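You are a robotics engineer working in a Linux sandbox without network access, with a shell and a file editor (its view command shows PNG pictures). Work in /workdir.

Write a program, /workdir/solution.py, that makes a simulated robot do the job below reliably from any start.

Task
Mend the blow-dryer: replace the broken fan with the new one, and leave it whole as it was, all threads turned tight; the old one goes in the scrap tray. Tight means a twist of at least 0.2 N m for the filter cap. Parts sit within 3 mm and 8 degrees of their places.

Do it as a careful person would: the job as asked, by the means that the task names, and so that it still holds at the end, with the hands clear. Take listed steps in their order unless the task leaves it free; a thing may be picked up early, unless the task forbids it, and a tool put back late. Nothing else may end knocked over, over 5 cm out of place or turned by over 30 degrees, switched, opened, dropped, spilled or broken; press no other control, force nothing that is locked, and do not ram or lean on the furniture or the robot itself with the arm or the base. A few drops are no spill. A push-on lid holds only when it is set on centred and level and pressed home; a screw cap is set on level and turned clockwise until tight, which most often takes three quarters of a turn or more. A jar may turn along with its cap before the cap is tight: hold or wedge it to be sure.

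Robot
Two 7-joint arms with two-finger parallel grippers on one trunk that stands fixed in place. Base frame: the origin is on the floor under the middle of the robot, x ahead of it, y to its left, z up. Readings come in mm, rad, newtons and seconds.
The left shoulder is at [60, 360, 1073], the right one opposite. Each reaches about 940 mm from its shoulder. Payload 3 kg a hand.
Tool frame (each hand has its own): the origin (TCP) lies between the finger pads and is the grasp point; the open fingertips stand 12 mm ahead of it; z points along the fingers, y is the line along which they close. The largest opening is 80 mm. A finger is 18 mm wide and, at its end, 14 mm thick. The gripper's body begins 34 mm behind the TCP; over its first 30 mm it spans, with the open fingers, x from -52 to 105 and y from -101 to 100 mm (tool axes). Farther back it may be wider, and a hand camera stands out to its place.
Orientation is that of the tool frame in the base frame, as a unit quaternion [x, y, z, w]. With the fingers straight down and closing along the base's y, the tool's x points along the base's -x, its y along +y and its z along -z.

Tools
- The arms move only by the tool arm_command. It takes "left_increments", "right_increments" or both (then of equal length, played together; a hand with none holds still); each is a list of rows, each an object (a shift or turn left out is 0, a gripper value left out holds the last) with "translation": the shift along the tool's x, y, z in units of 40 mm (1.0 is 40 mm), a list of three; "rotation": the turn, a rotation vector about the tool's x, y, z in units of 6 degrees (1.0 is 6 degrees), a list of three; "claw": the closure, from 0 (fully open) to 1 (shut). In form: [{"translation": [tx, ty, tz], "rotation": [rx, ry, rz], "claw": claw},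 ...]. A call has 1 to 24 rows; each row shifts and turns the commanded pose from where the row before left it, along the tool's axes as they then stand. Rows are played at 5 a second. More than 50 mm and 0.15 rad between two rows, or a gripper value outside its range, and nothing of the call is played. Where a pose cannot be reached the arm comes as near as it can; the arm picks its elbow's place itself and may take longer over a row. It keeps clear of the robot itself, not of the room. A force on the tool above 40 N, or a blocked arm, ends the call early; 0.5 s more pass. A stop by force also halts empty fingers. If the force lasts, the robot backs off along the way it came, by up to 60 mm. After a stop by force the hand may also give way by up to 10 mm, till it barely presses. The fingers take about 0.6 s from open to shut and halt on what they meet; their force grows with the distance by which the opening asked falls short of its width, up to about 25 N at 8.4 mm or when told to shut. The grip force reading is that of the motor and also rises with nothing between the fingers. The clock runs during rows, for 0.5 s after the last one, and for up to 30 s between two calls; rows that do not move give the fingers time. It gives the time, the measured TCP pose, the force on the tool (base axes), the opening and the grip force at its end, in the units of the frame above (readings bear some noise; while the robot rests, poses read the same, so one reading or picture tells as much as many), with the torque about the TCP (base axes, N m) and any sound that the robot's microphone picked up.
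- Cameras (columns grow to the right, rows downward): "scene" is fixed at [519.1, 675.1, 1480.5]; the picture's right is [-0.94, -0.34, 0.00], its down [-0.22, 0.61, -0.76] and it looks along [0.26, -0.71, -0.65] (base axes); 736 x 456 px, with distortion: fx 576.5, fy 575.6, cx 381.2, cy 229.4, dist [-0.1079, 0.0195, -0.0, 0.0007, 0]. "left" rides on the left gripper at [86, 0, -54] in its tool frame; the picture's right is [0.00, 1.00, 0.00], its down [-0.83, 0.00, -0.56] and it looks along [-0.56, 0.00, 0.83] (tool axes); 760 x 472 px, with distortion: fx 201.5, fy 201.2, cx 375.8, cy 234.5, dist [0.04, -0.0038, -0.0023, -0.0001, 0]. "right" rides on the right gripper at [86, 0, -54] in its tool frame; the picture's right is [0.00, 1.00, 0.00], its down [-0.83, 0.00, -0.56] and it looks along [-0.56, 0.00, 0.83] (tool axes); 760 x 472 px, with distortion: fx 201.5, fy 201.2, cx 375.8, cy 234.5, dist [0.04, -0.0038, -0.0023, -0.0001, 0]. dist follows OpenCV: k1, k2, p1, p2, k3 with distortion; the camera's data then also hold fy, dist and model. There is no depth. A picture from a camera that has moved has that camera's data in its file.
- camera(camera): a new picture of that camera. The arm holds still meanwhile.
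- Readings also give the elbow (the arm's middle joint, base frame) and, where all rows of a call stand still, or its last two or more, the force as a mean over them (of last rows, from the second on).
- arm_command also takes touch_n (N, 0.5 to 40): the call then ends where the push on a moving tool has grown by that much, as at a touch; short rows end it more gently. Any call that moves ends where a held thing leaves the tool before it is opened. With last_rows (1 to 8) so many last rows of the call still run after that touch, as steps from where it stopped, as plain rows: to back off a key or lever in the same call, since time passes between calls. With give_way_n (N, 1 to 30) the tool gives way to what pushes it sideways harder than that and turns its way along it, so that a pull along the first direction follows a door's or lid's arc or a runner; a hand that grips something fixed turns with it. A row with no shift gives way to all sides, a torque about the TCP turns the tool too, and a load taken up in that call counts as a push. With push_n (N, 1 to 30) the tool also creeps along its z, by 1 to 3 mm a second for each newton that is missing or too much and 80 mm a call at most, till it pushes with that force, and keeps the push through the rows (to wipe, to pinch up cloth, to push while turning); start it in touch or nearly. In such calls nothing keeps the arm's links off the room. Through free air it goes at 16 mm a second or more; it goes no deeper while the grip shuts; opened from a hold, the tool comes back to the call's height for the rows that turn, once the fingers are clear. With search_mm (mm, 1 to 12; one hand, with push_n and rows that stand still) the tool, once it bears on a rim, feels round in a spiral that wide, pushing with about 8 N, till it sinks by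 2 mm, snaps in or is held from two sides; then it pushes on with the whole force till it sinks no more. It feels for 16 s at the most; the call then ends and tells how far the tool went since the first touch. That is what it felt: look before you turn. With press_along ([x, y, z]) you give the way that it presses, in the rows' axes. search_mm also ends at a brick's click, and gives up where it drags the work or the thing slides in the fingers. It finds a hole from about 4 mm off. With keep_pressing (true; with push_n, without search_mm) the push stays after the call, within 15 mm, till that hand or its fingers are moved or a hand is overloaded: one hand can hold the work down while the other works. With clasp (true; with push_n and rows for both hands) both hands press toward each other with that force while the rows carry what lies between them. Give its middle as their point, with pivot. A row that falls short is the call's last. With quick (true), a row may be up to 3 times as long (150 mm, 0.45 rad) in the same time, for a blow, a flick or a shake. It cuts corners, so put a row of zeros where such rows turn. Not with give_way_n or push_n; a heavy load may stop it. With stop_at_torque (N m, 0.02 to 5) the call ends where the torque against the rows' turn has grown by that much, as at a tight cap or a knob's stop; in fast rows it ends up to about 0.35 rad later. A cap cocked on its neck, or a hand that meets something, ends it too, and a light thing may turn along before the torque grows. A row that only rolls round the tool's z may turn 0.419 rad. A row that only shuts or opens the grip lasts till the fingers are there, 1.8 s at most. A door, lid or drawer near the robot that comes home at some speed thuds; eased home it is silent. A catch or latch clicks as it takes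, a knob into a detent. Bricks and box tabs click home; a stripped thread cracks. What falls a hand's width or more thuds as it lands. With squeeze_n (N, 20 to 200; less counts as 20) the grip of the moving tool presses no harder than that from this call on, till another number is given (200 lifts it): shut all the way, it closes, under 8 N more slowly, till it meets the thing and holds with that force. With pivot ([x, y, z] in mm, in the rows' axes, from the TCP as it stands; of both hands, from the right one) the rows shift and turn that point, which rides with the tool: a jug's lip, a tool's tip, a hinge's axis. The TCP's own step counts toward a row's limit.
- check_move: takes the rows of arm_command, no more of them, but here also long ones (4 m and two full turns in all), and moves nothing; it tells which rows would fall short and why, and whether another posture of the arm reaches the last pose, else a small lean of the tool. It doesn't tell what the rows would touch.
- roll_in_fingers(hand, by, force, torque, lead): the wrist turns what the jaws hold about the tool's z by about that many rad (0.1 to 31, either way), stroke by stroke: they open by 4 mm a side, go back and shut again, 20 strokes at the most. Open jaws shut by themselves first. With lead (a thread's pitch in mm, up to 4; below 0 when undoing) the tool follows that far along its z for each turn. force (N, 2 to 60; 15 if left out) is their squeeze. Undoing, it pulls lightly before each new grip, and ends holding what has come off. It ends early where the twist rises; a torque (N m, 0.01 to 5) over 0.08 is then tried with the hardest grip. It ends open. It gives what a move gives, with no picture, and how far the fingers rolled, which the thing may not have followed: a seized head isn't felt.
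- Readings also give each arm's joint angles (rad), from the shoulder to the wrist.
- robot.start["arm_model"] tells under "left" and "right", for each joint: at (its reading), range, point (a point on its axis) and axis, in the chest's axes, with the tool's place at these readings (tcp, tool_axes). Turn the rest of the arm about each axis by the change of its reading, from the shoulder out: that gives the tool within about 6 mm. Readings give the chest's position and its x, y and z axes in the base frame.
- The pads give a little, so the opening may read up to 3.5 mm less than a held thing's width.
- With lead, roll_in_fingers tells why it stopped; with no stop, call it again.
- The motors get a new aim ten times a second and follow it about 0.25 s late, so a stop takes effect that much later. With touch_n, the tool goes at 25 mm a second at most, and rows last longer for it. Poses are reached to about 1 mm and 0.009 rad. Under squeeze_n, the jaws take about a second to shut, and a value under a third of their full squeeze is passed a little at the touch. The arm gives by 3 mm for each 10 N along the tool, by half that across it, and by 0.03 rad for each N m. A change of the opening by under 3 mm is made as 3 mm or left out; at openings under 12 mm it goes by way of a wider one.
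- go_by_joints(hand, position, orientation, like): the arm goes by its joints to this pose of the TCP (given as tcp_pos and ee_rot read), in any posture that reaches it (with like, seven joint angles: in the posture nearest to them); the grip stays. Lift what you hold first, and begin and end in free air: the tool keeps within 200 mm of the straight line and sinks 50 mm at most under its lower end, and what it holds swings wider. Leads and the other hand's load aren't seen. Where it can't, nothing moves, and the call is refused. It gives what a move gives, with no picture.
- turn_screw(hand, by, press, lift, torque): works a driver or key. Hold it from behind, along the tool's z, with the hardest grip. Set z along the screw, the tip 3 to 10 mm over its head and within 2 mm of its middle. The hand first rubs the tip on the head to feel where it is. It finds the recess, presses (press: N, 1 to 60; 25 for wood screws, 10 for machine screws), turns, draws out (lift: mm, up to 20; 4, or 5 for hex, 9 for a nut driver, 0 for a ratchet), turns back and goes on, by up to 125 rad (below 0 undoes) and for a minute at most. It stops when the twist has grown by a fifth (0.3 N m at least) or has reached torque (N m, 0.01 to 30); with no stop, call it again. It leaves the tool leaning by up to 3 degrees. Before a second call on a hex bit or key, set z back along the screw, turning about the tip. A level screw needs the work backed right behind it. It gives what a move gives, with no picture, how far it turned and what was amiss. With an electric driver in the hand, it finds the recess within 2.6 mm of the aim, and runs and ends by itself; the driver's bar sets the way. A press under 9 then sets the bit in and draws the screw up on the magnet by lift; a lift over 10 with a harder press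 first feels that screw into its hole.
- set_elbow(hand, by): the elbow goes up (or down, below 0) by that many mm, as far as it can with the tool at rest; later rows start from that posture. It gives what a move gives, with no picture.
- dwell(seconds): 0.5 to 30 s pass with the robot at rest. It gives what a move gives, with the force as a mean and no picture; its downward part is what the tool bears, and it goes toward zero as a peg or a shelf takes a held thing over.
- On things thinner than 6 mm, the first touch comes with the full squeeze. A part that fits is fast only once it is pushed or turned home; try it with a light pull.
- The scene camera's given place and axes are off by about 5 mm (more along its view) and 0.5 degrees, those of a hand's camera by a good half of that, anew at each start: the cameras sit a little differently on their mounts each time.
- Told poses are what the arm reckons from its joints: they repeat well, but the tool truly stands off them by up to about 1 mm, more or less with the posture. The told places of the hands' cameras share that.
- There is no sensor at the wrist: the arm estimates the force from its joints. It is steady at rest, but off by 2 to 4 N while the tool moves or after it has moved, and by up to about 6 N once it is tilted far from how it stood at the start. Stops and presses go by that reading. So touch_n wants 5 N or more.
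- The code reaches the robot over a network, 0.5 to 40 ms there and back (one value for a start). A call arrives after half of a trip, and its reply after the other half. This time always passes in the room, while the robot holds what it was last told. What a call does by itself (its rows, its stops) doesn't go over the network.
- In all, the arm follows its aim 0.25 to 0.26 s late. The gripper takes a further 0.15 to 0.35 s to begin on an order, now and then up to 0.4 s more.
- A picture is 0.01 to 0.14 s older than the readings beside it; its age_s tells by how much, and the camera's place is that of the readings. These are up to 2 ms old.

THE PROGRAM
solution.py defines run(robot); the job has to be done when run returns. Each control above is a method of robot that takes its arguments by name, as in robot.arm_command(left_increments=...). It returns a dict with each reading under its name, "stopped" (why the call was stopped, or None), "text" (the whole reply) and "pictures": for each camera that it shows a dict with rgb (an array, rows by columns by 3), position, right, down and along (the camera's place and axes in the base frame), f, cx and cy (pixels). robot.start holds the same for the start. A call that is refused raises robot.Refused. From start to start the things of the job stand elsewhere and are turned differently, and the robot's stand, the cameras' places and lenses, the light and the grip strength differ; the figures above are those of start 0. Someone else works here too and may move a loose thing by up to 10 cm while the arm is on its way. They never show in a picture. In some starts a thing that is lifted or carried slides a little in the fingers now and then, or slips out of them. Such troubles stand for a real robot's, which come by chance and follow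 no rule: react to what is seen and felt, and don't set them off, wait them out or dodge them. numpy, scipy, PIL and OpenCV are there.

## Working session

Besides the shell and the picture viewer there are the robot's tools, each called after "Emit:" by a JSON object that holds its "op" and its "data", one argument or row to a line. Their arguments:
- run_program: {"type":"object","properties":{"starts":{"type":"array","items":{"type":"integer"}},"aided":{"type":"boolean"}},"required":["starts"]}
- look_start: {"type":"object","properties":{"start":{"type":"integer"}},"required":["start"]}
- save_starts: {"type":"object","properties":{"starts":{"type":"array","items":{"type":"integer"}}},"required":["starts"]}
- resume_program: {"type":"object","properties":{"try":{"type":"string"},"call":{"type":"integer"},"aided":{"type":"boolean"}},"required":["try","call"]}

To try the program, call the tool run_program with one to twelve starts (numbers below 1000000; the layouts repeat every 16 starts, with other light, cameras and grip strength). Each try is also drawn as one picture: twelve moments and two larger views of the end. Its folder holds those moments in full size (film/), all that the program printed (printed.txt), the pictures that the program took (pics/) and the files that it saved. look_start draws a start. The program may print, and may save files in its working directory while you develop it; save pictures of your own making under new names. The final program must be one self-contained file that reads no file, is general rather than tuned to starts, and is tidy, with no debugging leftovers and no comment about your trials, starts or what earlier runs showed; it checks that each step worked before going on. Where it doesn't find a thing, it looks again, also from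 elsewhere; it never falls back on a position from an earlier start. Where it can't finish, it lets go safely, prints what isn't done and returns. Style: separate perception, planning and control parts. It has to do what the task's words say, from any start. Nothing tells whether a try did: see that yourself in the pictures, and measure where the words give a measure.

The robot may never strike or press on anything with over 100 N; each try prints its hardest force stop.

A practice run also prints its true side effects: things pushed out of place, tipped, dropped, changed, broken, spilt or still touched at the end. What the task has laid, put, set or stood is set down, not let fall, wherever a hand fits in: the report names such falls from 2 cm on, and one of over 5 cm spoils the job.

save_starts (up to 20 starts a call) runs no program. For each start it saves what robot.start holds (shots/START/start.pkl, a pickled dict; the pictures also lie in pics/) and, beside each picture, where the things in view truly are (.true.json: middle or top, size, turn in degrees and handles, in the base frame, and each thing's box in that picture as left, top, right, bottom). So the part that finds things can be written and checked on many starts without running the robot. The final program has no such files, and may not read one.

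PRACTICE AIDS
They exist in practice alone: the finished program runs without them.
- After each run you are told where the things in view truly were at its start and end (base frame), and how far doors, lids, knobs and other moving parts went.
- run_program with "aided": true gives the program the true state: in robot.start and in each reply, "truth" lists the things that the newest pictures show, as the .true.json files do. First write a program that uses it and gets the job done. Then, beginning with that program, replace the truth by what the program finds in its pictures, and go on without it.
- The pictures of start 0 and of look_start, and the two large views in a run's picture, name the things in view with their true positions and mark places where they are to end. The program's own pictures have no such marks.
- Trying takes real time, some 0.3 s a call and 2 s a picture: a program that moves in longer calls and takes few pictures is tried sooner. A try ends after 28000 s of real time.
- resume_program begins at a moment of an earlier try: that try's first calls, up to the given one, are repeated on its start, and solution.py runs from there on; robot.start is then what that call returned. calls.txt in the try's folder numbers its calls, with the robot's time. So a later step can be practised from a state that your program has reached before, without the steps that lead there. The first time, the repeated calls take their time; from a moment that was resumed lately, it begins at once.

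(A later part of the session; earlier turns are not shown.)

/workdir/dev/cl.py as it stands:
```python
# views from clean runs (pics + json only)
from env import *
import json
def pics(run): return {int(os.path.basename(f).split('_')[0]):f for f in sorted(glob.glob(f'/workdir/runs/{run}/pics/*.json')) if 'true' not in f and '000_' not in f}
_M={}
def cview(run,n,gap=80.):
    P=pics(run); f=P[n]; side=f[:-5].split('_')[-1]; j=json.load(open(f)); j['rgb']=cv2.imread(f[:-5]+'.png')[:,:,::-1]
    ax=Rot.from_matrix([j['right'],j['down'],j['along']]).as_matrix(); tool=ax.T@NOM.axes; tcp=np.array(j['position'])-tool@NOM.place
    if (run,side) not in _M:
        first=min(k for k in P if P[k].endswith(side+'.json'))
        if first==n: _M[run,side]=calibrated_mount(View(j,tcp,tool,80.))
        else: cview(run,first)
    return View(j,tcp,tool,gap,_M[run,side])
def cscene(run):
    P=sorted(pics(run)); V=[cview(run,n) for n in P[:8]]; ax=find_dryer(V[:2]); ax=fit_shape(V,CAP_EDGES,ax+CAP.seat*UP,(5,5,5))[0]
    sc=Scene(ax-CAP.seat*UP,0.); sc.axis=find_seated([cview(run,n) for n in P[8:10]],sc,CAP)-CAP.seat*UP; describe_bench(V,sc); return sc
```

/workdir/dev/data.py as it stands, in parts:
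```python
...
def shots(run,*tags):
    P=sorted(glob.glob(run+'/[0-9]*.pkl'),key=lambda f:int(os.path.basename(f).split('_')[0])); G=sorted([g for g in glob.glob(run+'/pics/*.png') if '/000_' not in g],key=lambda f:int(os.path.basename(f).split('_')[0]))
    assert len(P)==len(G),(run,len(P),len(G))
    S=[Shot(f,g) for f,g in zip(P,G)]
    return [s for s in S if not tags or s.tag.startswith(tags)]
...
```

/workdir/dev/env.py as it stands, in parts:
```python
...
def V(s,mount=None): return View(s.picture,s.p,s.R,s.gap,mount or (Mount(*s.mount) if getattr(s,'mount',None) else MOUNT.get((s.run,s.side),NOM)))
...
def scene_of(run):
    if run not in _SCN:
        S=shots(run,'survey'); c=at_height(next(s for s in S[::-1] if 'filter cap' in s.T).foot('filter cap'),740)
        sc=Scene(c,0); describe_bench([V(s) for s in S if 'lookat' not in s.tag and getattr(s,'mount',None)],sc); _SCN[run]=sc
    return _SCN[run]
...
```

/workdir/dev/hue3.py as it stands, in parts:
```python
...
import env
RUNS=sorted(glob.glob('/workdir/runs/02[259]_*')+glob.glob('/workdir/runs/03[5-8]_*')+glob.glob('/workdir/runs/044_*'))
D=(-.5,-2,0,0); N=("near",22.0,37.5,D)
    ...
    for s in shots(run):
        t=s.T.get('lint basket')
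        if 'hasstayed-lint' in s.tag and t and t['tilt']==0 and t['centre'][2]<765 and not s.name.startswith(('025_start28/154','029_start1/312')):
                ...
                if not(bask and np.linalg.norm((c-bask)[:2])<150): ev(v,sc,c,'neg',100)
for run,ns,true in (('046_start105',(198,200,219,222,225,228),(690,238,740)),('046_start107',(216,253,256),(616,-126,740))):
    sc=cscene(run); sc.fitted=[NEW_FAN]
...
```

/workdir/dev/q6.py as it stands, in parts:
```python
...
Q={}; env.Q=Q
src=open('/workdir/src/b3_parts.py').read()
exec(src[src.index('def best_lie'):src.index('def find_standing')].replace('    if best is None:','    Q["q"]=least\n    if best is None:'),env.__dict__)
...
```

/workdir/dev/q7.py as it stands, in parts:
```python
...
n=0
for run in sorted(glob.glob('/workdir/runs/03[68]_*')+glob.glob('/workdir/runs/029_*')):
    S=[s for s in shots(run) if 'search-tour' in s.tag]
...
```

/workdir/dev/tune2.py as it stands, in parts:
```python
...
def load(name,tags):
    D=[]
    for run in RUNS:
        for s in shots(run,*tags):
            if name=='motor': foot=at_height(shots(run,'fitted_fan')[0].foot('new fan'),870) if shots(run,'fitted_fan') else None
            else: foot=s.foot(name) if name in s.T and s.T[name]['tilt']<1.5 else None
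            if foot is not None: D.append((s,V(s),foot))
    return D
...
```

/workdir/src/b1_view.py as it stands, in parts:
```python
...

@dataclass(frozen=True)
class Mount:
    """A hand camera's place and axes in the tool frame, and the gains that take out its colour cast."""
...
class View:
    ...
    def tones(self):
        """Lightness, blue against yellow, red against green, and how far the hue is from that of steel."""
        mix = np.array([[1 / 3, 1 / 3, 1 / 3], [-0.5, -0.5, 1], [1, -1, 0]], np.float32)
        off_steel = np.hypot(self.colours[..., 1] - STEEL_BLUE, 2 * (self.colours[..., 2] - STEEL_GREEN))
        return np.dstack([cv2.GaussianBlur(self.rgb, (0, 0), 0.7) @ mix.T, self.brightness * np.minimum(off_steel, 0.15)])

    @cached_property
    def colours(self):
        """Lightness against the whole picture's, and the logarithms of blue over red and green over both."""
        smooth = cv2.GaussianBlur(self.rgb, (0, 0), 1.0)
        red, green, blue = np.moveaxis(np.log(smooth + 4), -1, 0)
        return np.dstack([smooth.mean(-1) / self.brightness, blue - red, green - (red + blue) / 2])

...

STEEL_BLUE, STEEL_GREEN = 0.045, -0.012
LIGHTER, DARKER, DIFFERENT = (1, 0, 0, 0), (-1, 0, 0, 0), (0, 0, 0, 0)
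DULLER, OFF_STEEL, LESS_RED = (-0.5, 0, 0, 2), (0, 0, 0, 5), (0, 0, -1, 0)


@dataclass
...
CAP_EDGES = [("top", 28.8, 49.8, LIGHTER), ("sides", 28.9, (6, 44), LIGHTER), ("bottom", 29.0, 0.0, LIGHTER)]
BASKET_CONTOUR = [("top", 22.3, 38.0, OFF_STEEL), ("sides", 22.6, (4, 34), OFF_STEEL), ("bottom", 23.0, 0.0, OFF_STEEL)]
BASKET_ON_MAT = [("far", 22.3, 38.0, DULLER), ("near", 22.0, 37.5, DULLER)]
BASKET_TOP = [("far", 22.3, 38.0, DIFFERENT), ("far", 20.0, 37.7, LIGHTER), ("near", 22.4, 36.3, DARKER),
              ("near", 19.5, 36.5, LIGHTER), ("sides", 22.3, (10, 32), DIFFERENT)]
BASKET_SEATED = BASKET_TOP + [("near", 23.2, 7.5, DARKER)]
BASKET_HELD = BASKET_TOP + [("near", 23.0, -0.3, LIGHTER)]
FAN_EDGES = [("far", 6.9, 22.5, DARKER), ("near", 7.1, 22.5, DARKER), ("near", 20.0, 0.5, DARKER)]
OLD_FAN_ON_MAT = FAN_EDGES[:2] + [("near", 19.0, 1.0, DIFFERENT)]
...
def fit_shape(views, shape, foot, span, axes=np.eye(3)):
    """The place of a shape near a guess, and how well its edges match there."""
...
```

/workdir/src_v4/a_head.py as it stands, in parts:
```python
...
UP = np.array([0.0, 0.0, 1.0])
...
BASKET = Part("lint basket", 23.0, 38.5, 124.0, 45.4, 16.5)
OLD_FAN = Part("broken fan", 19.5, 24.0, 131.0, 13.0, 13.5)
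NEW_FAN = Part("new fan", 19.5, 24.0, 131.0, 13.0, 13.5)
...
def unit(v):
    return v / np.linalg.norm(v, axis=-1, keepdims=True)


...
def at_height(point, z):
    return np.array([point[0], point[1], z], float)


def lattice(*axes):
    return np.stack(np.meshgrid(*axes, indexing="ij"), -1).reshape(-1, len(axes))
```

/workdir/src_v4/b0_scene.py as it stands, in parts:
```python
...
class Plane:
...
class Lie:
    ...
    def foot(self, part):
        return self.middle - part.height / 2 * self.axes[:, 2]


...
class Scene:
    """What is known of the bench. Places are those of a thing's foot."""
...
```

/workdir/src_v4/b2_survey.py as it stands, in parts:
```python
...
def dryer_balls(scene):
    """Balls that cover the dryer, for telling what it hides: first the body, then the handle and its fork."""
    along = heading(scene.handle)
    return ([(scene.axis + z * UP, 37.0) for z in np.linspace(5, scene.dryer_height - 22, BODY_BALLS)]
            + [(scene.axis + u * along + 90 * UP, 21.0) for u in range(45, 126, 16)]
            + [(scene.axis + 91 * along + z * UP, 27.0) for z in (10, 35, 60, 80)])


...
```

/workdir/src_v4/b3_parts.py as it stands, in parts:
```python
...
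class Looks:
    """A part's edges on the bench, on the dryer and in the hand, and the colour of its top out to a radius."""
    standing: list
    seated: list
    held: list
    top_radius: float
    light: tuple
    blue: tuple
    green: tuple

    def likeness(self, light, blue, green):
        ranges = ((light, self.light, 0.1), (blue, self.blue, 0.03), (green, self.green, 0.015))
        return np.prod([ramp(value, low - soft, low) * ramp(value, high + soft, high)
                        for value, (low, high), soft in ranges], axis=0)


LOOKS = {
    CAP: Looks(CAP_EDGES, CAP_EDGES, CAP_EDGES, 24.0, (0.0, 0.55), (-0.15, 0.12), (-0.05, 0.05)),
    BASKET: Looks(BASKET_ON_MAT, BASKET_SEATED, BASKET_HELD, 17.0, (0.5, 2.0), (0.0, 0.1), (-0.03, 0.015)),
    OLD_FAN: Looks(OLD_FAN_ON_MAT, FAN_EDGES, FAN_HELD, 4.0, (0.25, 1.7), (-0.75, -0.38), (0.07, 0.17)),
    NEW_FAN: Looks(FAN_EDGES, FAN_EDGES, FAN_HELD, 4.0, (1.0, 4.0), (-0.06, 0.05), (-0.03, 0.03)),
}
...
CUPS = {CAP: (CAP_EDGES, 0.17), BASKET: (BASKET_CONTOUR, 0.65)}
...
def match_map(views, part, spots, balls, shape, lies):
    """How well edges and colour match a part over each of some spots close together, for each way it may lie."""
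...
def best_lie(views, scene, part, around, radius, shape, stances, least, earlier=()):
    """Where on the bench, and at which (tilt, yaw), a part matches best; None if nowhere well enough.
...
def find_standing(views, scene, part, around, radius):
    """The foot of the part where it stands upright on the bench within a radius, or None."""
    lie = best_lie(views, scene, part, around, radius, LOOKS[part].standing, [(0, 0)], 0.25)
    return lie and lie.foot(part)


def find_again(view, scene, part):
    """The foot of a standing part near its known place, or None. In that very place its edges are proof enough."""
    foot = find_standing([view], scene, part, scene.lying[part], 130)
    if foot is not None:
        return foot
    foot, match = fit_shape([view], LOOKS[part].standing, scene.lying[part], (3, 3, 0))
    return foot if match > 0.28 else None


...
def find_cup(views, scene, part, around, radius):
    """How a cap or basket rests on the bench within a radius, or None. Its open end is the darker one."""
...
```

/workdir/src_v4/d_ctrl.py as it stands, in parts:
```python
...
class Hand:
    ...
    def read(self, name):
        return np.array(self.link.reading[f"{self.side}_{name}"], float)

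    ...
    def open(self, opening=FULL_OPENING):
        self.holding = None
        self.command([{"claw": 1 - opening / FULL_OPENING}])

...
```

```bash
cd /workdir/dev && cat > hue5.py <<'E'
from cl import *
import env,itertools
RUNS=sorted(glob.glob('/workdir/runs/029_*')+glob.glob('/workdir/runs/03[5-8]_*')+glob.glob('/workdir/runs/044_*'))
CH={'old':(0,-5,0,0),'new':(0,0,0,5),'mix':(0,-1.5,0,5)}
Q=[0]; _mm=env.match_map
def sc_of(run):
    a=at_height(next(s for s in shots(run,'survey')[::-1] if 'filter cap' in s.T).foot('filter cap'),740)
    return Scene(a,65.,backdrop=Plane(a+(110,0,0),unit(np.array([-1,0,.577]))),fitted=[OLD_FAN])
def one(name,views,sc,t):
    c=np.array(t['centre']); out=f"{name} t{t['tilt']}"
    for k,ch in CH.items():
        shape=[(a,r,z,ch) for a,r,z,_ in BASKET_CONTOUR]; CUPS[BASKET]=(shape,0.65)
        lie=find_cup(views,sc,BASKET,c+(9,-7,0),24)
        if lie is None: out+=f' | {k} None'; continue
        m=match_map(views,BASKET,at_height(lie.middle,740)+lattice([-1,0,1],[-1,0,1],[0.]),dryer_balls(sc),shape,[replace(lie,middle=lie.middle[2]*UP)]).max()
        out+=f" | {k} t{lie.tilt} y{lie.yaw%360:.0f} e{np.linalg.norm((lie.middle-c)[:2]):.1f} q{m:.2f}"
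    print(out,flush=True)
part=int(sys.argv[1]); n=0
for run in RUNS[part::2]:
    S=shots(run)
    for tag,g in itertools.groupby(S,lambda s:s.tag):
        g=list(g)
        if tag in('search-standup-lookround-lint','recover-search-tour-lint'):
            size=4 if 'round' in tag else 6
            for i in range(0,len(g)-size+1,size):
                G=g[i:i+size]; t=next((s.T['lint basket'] for s in G if 'lint basket' in s.T),None); n+=1
                if t and t['centre'][2]<800 and (t['tilt'] or n%3==0) and (size==4 or n%2): 
                    sc=sc_of(run); sc.first_views=(); one(f'{G[0].name[:15]} {size}',[V(s) for s in G],sc,t)
for run,sets,true in [(('046_start105',((188,190,192,196,198,200),(204,206,208,211,213,215),(219,222,225,228)),(690,238,759)),('046_start107',((185,187,190,193,195,197),(202,205,208,212)),(616,-126,759)))[part]]:
    sc=cscene(run); sc.fitted=[NEW_FAN]
    for ns in sets: one(f'{run} {ns[0]}',[cview(run,n) for n in ns],sc,dict(centre=true,tilt=0))
E
(timeout 560 python hue5.py 0 > /tmp/a.txt 2>&1 & timeout 560 python hue5.py 1 > /tmp/b.txt 2>&1; wait); cat /tmp/a.txt /tmp/b.txt | cut -c1-140
```

```text
/workdir/src/a_head.py:52: RuntimeWarning: invalid value encountered in divide
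  return v / np.linalg.norm(v, axis=-1, keepdims=True)
029_start1/184_ 6 t180 | old t180 y180 e1.7 q0.00 | new t180 y180 e1.7 q0.00 | mix t180 y180 e1.7 q0.00
029_start1/199_ 4 t180 | old t180 y180 e0.8 q0.00 | new t180 y180 e1.2 q0.00 | mix t180 y180 e1.0 q0.00
029_start1/223_ 4 t90 | old t90 y130 e0.6 q0.00 | new t90 y130 e0.8 q0.00 | mix t90 y130 e0.8 q0.00
029_start1/296_ 4 t0 | old t0 y0 e0.6 q0.00 | new t0 y0 e0.8 q0.00 | mix t0 y0 e0.7 q0.00
036_start15/208 6 t90 | old t90 y160 e0.7 q0.00 | new t25 y75 e2.1 q0.00 | mix t25 y75 e2.1 q0.00
036_start15/222 4 t90 | old t90 y160 e1.5 q0.00 | new t90 y160 e1.2 q0.00 | mix t90 y160 e1.2 q0.00
036_start15/242 6 t90 | old t90 y160 e0.7 q0.00 | new t90 y160 e0.8 q0.00 | mix t90 y160 e0.8 q0.00
036_start15/256 4 t90 | old t90 y160 e1.1 q0.00 | new t90 y160 e0.9 q0.00 | mix t90 y160 e1.0 q0.00
036_start15/276 6 t90 | old t90 y160 e0.7 q0.00 | new t90 y160 e0.4 q0.00 | mix t90 y160 e0.5 q0.00
036_start15/290 4 t90 | old t90 y150 e1.0 q0.00 | new t90 y160 e0.4 q0.00 | mix t90 y160 e0.5 q0.00
036_start15/311 6 t90 | old t90 y160 e0.2 q0.00 | new t90 y160 e0.5 q0.00 | mix t90 y160 e0.4 q0.00
036_start15/325 4 t90 | old t90 y160 e0.8 q0.00 | new t90 y160 e1.2 q0.00 | mix t90 y160 e0.3 q0.00
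036_start15/345 6 t90 | old t90 y160 e0.8 q0.00 | new t90 y160 e1.0 q0.00 | mix t90 y160 e0.9 q0.00
036_start15/359 4 t90 | old t90 y160 e0.2 q0.00 | new t90 y160 e0.7 q0.00 | mix t90 y160 e0.8 q0.00
036_start15/379 6 t90 | old t90 y160 e1.2 q0.00 | new t90 y160 e0.5 q0.00 | mix t90 y160 e0.5 q0.00
036_start15/393 4 t90 | old t90 y160 e0.1 q0.00 | new t90 y160 e0.2 q0.00 | mix t90 y160 e0.1 q0.00
036_start15/413 6 t90 | old t90 y160 e1.5 q0.00 | new t90 y160 e0.3 q0.00 | mix t90 y160 e0.3 q0.00
036_start15/427 4 t90 | old t90 y160 e0.4 q0.00 | new t90 y160 e0.5 q0.00 | mix t90 y160 e0.4 q0.00
038_start1/132_ 6 t180 | old t180 y180 e1.8 q0.00 | new t180 y180 e2.0 q0.00 | mix t180 y180 e2.0 q0.00
038_start1/147_ 4 t180 | old t180 y180 e0.7 q0.00 | new t180 y180 e0.9 q0.00 | mix t180 y180 e0.7 q0.00
038_start1/175_ 4 t90 | old t90 y130 e0.8 q0.00 | new t90 y120 e0.6 q0.00 | mix t90 y120 e0.7 q0.00
038_start12/189 6 t0 | old t0 y0 e1.2 q0.00 | new t0 y0 e2.6 q0.00 | mix t0 y0 e2.4 q0.00
038_start4/134_ 6 t90 | old None | new None | mix None
038_start4/162_ 6 t90 | old None | new None | mix None
046_start105 188 t0 | old None | new t0 y0 e0.9 q0.00 | mix t0 y0 e1.4 q0.00
046_start105 204 t0 | old t90 y90 e24.4 q0.00 | new t25 y180 e2.2 q0.00 | mix t25 y180 e3.4 q0.00
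046_start105 219 t0 | old None | new t0 y0 e1.1 q0.00 | mix t0 y0 e0.6 q0.00
/workdir/src/a_head.py:52: RuntimeWarning: invalid value encountered in divide
  return v / np.linalg.norm(v, axis=-1, keepdims=True)
029_start2/195_ 6 t0 | old t0 y0 e1.5 q0.00 | new t0 y0 e2.0 q0.00 | mix t0 y0 e1.8 q0.00
029_start2/244_ 4 t0 | old t0 y0 e0.6 q0.00 | new t0 y0 e1.3 q0.00 | mix t0 y0 e1.1 q0.00
029_start5/064_ 6 t0 | old t0 y0 e2.2 q0.00 | new t0 y0 e1.7 q0.00 | mix t0 y0 e1.8 q0.00
036_start10/068 6 t142 | old t155 y30 e2.2 q0.00 | new t155 y15 e3.4 q0.00 | mix t155 y15 e3.2 q0.00
036_start10/082 4 t142 | old t135 y0 e0.7 q0.00 | new t135 y15 e0.5 q0.00 | mix t135 y15 e0.7 q0.00
036_start10/096 6 t142 | old t135 y30 e1.7 q0.00 | new t155 y45 e4.3 q0.00 | mix t155 y15 e3.5 q0.00
036_start10/110 4 t142 | old t135 y0 e0.9 q0.00 | new t135 y15 e0.7 q0.00 | mix t135 y15 e0.7 q0.00
036_start10/124 6 t142 | old t155 y30 e2.9 q0.00 | new t155 y15 e3.7 q0.00 | mix t155 y15 e3.4 q0.00
036_start10/138 4 t142 | old t135 y0 e0.6 q0.00 | new t135 y15 e0.5 q0.00 | mix t135 y15 e0.5 q0.00
036_start10/152 6 t142 | old t155 y30 e2.5 q0.00 | new t155 y30 e3.8 q0.00 | mix t155 y30 e3.5 q0.00
036_start10/166 4 t142 | old t135 y345 e2.7 q0.00 | new t135 y15 e0.8 q0.00 | mix t135 y15 e0.8 q0.00
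036_start10/180 6 t142 | old t155 y30 e2.3 q0.00 | new t155 y15 e4.2 q0.00 | mix t155 y30 e3.5 q0.00
036_start10/194 4 t142 | old t135 y0 e1.3 q0.00 | new t135 y0 e1.6 q0.00 | mix t135 y0 e1.5 q0.00
036_start10/208 6 t142 | old t155 y30 e2.5 q0.00 | new t155 y15 e4.0 q0.00 | mix t155 y15 e3.6 q0.00
036_start10/222 4 t142 | old t135 y345 e2.6 q0.00 | new t135 y15 e0.5 q0.00 | mix t135 y15 e0.5 q0.00
036_start10/236 6 t142 | old t155 y30 e2.6 q0.00 | new t155 y30 e3.5 q0.00 | mix t155 y15 e3.5 q0.00
036_start10/250 4 t142 | old t135 y0 e1.1 q0.00 | new t135 y15 e0.7 q0.00 | mix t135 y0 e1.4 q0.00
036_start13/187 6 t180 | old t0 y0 e1.7 q0.00 | new None | mix t0 y0 e2.5 q0.00
036_start13/215 6 t180 | old t0 y0 e1.8 q0.00 | new t0 y0 e3.2 q0.00 | mix t0 y0 e2.5 q0.00
Traceback (most recent call last):
  File "/workdir/dev/hue5.py", line 28, in <module>
    sc=sc_of(run); sc.first_views=(); one(f'{G[0].name[:15]} {size}',[V(s) for s in G],sc,t)
  File "/workdir/dev/hue5.py", line 7, in sc_of
    a=at_height(next(s for s in shots(run,'survey')[::-1] if 'filter cap' in s.T).foot('filter cap'),740)
                ~~~~^^^^^^^^^^^^^^^^^^^^^^^^^^^^^^^^^^^^^^^^^^^^^^^^^^^^^^^^^^^^^
StopIteration
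```

```bash
cd /workdir && python - <<'E'
p='src/b1_view.py'; s=open(p).read()
s=s.replace("DULLER, OFF_STEEL, LESS_RED = (-0.5, 0, 0, 2), (0, 0, 0, 5), (0, 0, -1, 0)","DULLER, OFF_STEEL, LESS_RED = (-0.5, -2, 0, 0), (0, -1.5, 0, 5), (0, 0, -1, 0)")
s=s.replace('''BASKET_ON_MAT = [("far", 22.3, 38.0, DULLER), ("near", 22.0, 37.5, DULLER)]
''','''BASKET_ON_GREY = [("far", 22.3, 38.0, DULLER), ("near", 22.0, 37.5, DULLER)]
BASKET_ON_COLOUR = [("far", 22.3, 38.0, OFF_STEEL), ("near", 22.0, 37.5, DULLER)]
''')
s=s.replace('''        off_steel = np.hypot(self.colours[..., 1] - STEEL_BLUE, 2 * (self.colours[..., 2] - STEEL_GREEN))
        return np.dstack([cv2.GaussianBlur(self.rgb, (0, 0), 0.7) @ mix.T, self.brightness * np.minimum(off_steel, 0.15)])
''','''        _, blue, green = np.moveaxis(self.colours, -1, 0)
        off_steel = np.minimum(np.hypot(blue - STEEL_BLUE, 2 * (green - STEEL_GREEN)), 0.15)
        return np.dstack([cv2.GaussianBlur(self.rgb, (0, 0), 0.7) @ mix.T, self.brightness * off_steel])
''')
s=s.replace("STEEL_BLUE, STEEL_GREEN = 0.045, -0.012\n","")
s=s.replace('''@dataclass(frozen=True)
class Mount:''','''STEEL_BLUE, STEEL_GREEN = 0.045, -0.012


@dataclass(frozen=True)
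class Mount:''')
open(p,'w').write(s)
p='src/b3_parts.py'; s=open(p).read()
s=s.replace('''    """A part's edges on the bench, on the dryer and in the hand, and the colour of its top out to a radius."""
    standing: list''','''    """A part's edges on the bench (the most exact set first), on the dryer and in the hand, and its top's colour."""
    standing: list''')
s=s.replace("Looks(CAP_EDGES, CAP_EDGES,","Looks([CAP_EDGES], CAP_EDGES,")
s=s.replace("    BASKET: Looks(BASKET_ON_MAT, BASKET_SEATED, BASKET_HELD, 17.0, (0.5, 2.0), (0.0, 0.1), (-0.03, 0.015)),","    BASKET: Looks([BASKET_ON_GREY, BASKET_ON_COLOUR], BASKET_SEATED, BASKET_HELD,\n                  17.0, (0.5, 2.0), (0.0, 0.1), (-0.03, 0.015)),")
s=s.replace("Looks(OLD_FAN_ON_MAT, FAN_EDGES,","Looks([OLD_FAN_ON_MAT], FAN_EDGES,").replace("NEW_FAN: Looks(FAN_EDGES, FAN_EDGES,","NEW_FAN: Looks([FAN_EDGES], FAN_EDGES,")
s=s.replace('''    lie = best_lie(views, scene, part, around, radius, LOOKS[part].standing, [(0, 0)], 0.25)
    return lie and lie.foot(part)
''','''    lies = (best_lie(views, scene, part, around, radius, shape, [(0, 0)], 0.25) for shape in LOOKS[part].standing)
    return next((lie.foot(part) for lie in lies if lie), None)
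''')
s=s.replace("fit_shape([view], LOOKS[part].standing, scene","fit_shape([view], LOOKS[part].standing[0], scene")
open(p,'w').write(s)
E
diff -r src_v4 src; dev/build.sh; python dev/lint.py
cd dev; cat > hue6.py <<'E'
from cl import *
import env
Q=[0]; _mm=env.match_map
part=int(sys.argv[1])
# false positives: search for the basket in tours where it is on the dryer / elsewhere
J=[('046_start99',),('043_start77',),('046_start100',),('046_start105',),('046_start107',),('045_start92',),('046_start108',),('046_start109',)]
for run, in J[part::2]:
    P=pics(run); ks=sorted(P); Z={k:json.load(open(P[k]))['position'][2] for k in ks}
    later=[k for k in ks[10:] if 1038<Z[k]<1050][:6]
    sc=cscene(run); sc.fitted=[OLD_FAN]; views=[cview(run,k) for k in later]; t=time.time()
    lie=find_cup(views,sc,BASKET,sc.axis,420); t=time.time()-t
    print(run,later[0],lie and (lie.middle.round(),lie.tilt),f'{t:.0f}s',flush=True)
    if lie:
        sc.axis=sc.axis.copy(); hr=sc.has_room; sc.has_room=lambda feet,p: hr(feet,p)&(np.linalg.norm((feet-lie.middle)[...,:2],axis=-1)>60)
        other=find_cup(views,sc,BASKET,sc.axis,420); print('   without it:',other and (other.middle.round(),other.tilt),flush=True)
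E
(timeout 560 python hue6.py 0 > /tmp/a.txt 2>&1 & timeout 560 python hue6.py 1 > /tmp/b.txt 2>&1; wait); cat /tmp/a.txt /tmp/b.txt | cut -c1-140
```

```text
diff -r src_v4/b1_view.py src/b1_view.py
6a7,9
> STEEL_BLUE, STEEL_GREEN = 0.045, -0.012
> 
> 
33c36
<         """Lightness, blue against yellow, and red against green."""
---
>         """Lightness, blue against yellow, red against green, and how far the hue is from that of steel."""
35c38,40
<         return cv2.GaussianBlur(self.rgb, (0, 0), 0.7) @ mix.T
---
>         _, blue, green = np.moveaxis(self.colours, -1, 0)
>         off_steel = np.minimum(np.hypot(blue - STEEL_BLUE, 2 * (green - STEEL_GREEN)), 0.15)
>         return np.dstack([cv2.GaussianBlur(self.rgb, (0, 0), 0.7) @ mix.T, self.brightness * off_steel])
92,93c97,98
< LIGHTER, DARKER, DIFFERENT = (1, 0, 0), (-1, 0, 0), (0, 0, 0)
< DULLER, LESS_BLUE, LESS_RED = (-0.5, -2, 0), (0, -5, 0), (0, 0, -1)
---
> LIGHTER, DARKER, DIFFERENT = (1, 0, 0, 0), (-1, 0, 0, 0), (0, 0, 0, 0)
> DULLER, OFF_STEEL, LESS_RED = (-0.5, -2, 0, 0), (0, -1.5, 0, 5), (0, 0, -1, 0)
136c141
<     step = np.where(outline.change.any(1), (step * outline.change).sum(-1), np.linalg.norm(step, axis=-1))
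---
>     step = np.where(outline.change.any(1), (step * outline.change).sum(-1), np.linalg.norm(step[..., :3], axis=-1))
185,186c190,192
< BASKET_CONTOUR = [("top", 22.3, 38.0, LESS_BLUE), ("sides", 22.6, (4, 34), LESS_BLUE), ("bottom", 23.0, 0.0, LESS_BLUE)]
< BASKET_ON_MAT = [("far", 22.3, 38.0, DULLER), ("near", 22.0, 37.5, DULLER)]
---
> BASKET_CONTOUR = [("top", 22.3, 38.0, OFF_STEEL), ("sides", 22.6, (4, 34), OFF_STEEL), ("bottom", 23.0, 0.0, OFF_STEEL)]
> BASKET_ON_GREY = [("far", 22.3, 38.0, DULLER), ("near", 22.0, 37.5, DULLER)]
> BASKET_ON_COLOUR = [("far", 22.3, 38.0, OFF_STEEL), ("near", 22.0, 37.5, DULLER)]
diff -r src_v4/b3_parts.py src/b3_parts.py
5c5
<     """A part's edges on the bench, on the dryer and in the hand, and the colour of its top out to a radius."""
---
>     """A part's edges on the bench (the most exact set first), on the dryer and in the hand, and its top's colour."""
21,24c21,25
<     CAP: Looks(CAP_EDGES, CAP_EDGES, CAP_EDGES, 24.0, (0.0, 0.55), (-0.15, 0.12), (-0.05, 0.05)),
<     BASKET: Looks(BASKET_ON_MAT, BASKET_SEATED, BASKET_HELD, 17.0, (0.5, 2.0), (0.0, 0.1), (-0.03, 0.015)),
<     OLD_FAN: Looks(OLD_FAN_ON_MAT, FAN_EDGES, FAN_HELD, 4.0, (0.25, 1.7), (-0.75, -0.38), (0.07, 0.17)),
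<     NEW_FAN: Looks(FAN_EDGES, FAN_EDGES, FAN_HELD, 4.0, (1.0, 4.0), (-0.06, 0.05), (-0.03, 0.03)),
---
>     CAP: Looks([CAP_EDGES], CAP_EDGES, CAP_EDGES, 24.0, (0.0, 0.55), (-0.15, 0.12), (-0.05, 0.05)),
>     BASKET: Looks([BASKET_ON_GREY, BASKET_ON_COLOUR], BASKET_SEATED, BASKET_HELD,
>                   17.0, (0.5, 2.0), (0.0, 0.1), (-0.03, 0.015)),
>     OLD_FAN: Looks([OLD_FAN_ON_MAT], FAN_EDGES, FAN_HELD, 4.0, (0.25, 1.7), (-0.75, -0.38), (0.07, 0.17)),
>     NEW_FAN: Looks([FAN_EDGES], FAN_EDGES, FAN_HELD, 4.0, (1.0, 4.0), (-0.06, 0.05), (-0.03, 0.03)),
81,82c82,83
<     lie = best_lie(views, scene, part, around, radius, LOOKS[part].standing, [(0, 0)], 0.25)
<     return lie and lie.foot(part)
---
>     lies = (best_lie(views, scene, part, around, radius, shape, [(0, 0)], 0.25) for shape in LOOKS[part].standing)
>     return next((lie.foot(part) for lie in lies if lie), None)
90c91
<     foot, match = fit_shape([view], LOOKS[part].standing, scene.lying[part], (3, 3, 0))
---
>     foot, match = fit_shape([view], LOOKS[part].standing[0], scene.lying[part], (3, 3, 0))
unused numpy 12
undefined set()
long [] lines 1699
046_start99 264 None 18s
046_start100 236 None 17s
046_start107 185 (array([ 618., -125.,  759.]), 0) 20s
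   without it: None
046_start108 161 (array([679., -28., 759.]), 0) 20s
   without it: None
043_start77 221 None 24s
046_start105 188 (array([691., 237., 759.]), 0) 32s
   without it: None
045_start92 157 (array([668., -30., 759.]), 0) 21s
   without it: None
046_start109 150 (array([668., 163., 759.]), 0) 19s
   without it: None
```

```bash
cd /workdir; ls; ls src dev; wc -l solution.py src/*.py
```

```text
dev
pics
runs
shots
solution.py
src
src_ctx3
src_ctx4
src_ctx6
src_ctx7
src_ctx8
src_v4
start0
dev:
build.sh
cal0.py
cal1.py
cal2.py
cal3.py
cal4.py
cam.py
cl.py
clean_v1.py
clean_v2.py
clean_v3.py
clean_v4.py
col1.py
col2.py
col3.py
cov1.py
cross.py
data.py
ds.py
env.py
exp_leaf.py
fal1.py
fal2.py
fal3.py
fal4.py
fal5.py
fal6.py
fit0.py
fit1.py
hue1.py
hue2.py
hue3.py
hue4.py
hue5.py
hue6.py
job0.py
kin.py
lib.py
lint.py
mkresume.py
mounts.pkl
or1.py
ov0.png
ov1.png
ov1.py
ov2.png
ov2.py
ov3.png
overview.py
pf1.py
pf2.py
pf3.py
pk1.py
plan0.py
plan1.py
plan2.py
plan3.py
q1.py
q2.py
q3.py
q4.py
q5.py
q6.py
q7.py
q8.py
q9.py
reg1.py
reg2.py
reg3.py
sc_0.pkl
sc_1.pkl
sc_10.pkl
sc_11.pkl
sc_12.pkl
sc_13.pkl
sc_14.pkl
sc_15.pkl
sc_2.pkl
sc_3.pkl
sc_4.pkl
sc_5.pkl
sc_6.pkl
sc_7.pkl
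sc_8.pkl
sc_9.pkl
scenes.pkl
spy.py
summ.py
sv1.py
t_cap.py
t_drop.py
t_fan.py
t_jam.py
t_loose.py
t_over.py
t_perch.py
t_resume.py
t_tip.py
t_tumble.py
tune1.py
tune2.py
v.png
verify.py
view.py
x1.py
x2.py
x3.py
x4.py
x5.py
x6.py
x7.py
x8.py
x9.py
y1.py
y2.py
y3.py
y4.py
y5.py
y6.py
y7.py
y8.py

src:
a_head.py
b0_scene.py
b1_view.py
b2_survey.py
b3_parts.py
c_plan.py
d_ctrl.py
e_job.py
  1699 solution.py
    74 src/a_head.py
    68 src/b0_scene.py
   250 src/b1_view.py
   171 src/b2_survey.py
   152 src/b3_parts.py
   371 src/c_plan.py
   193 src/d_ctrl.py
   420 src/e_job.py
  3398 total
```

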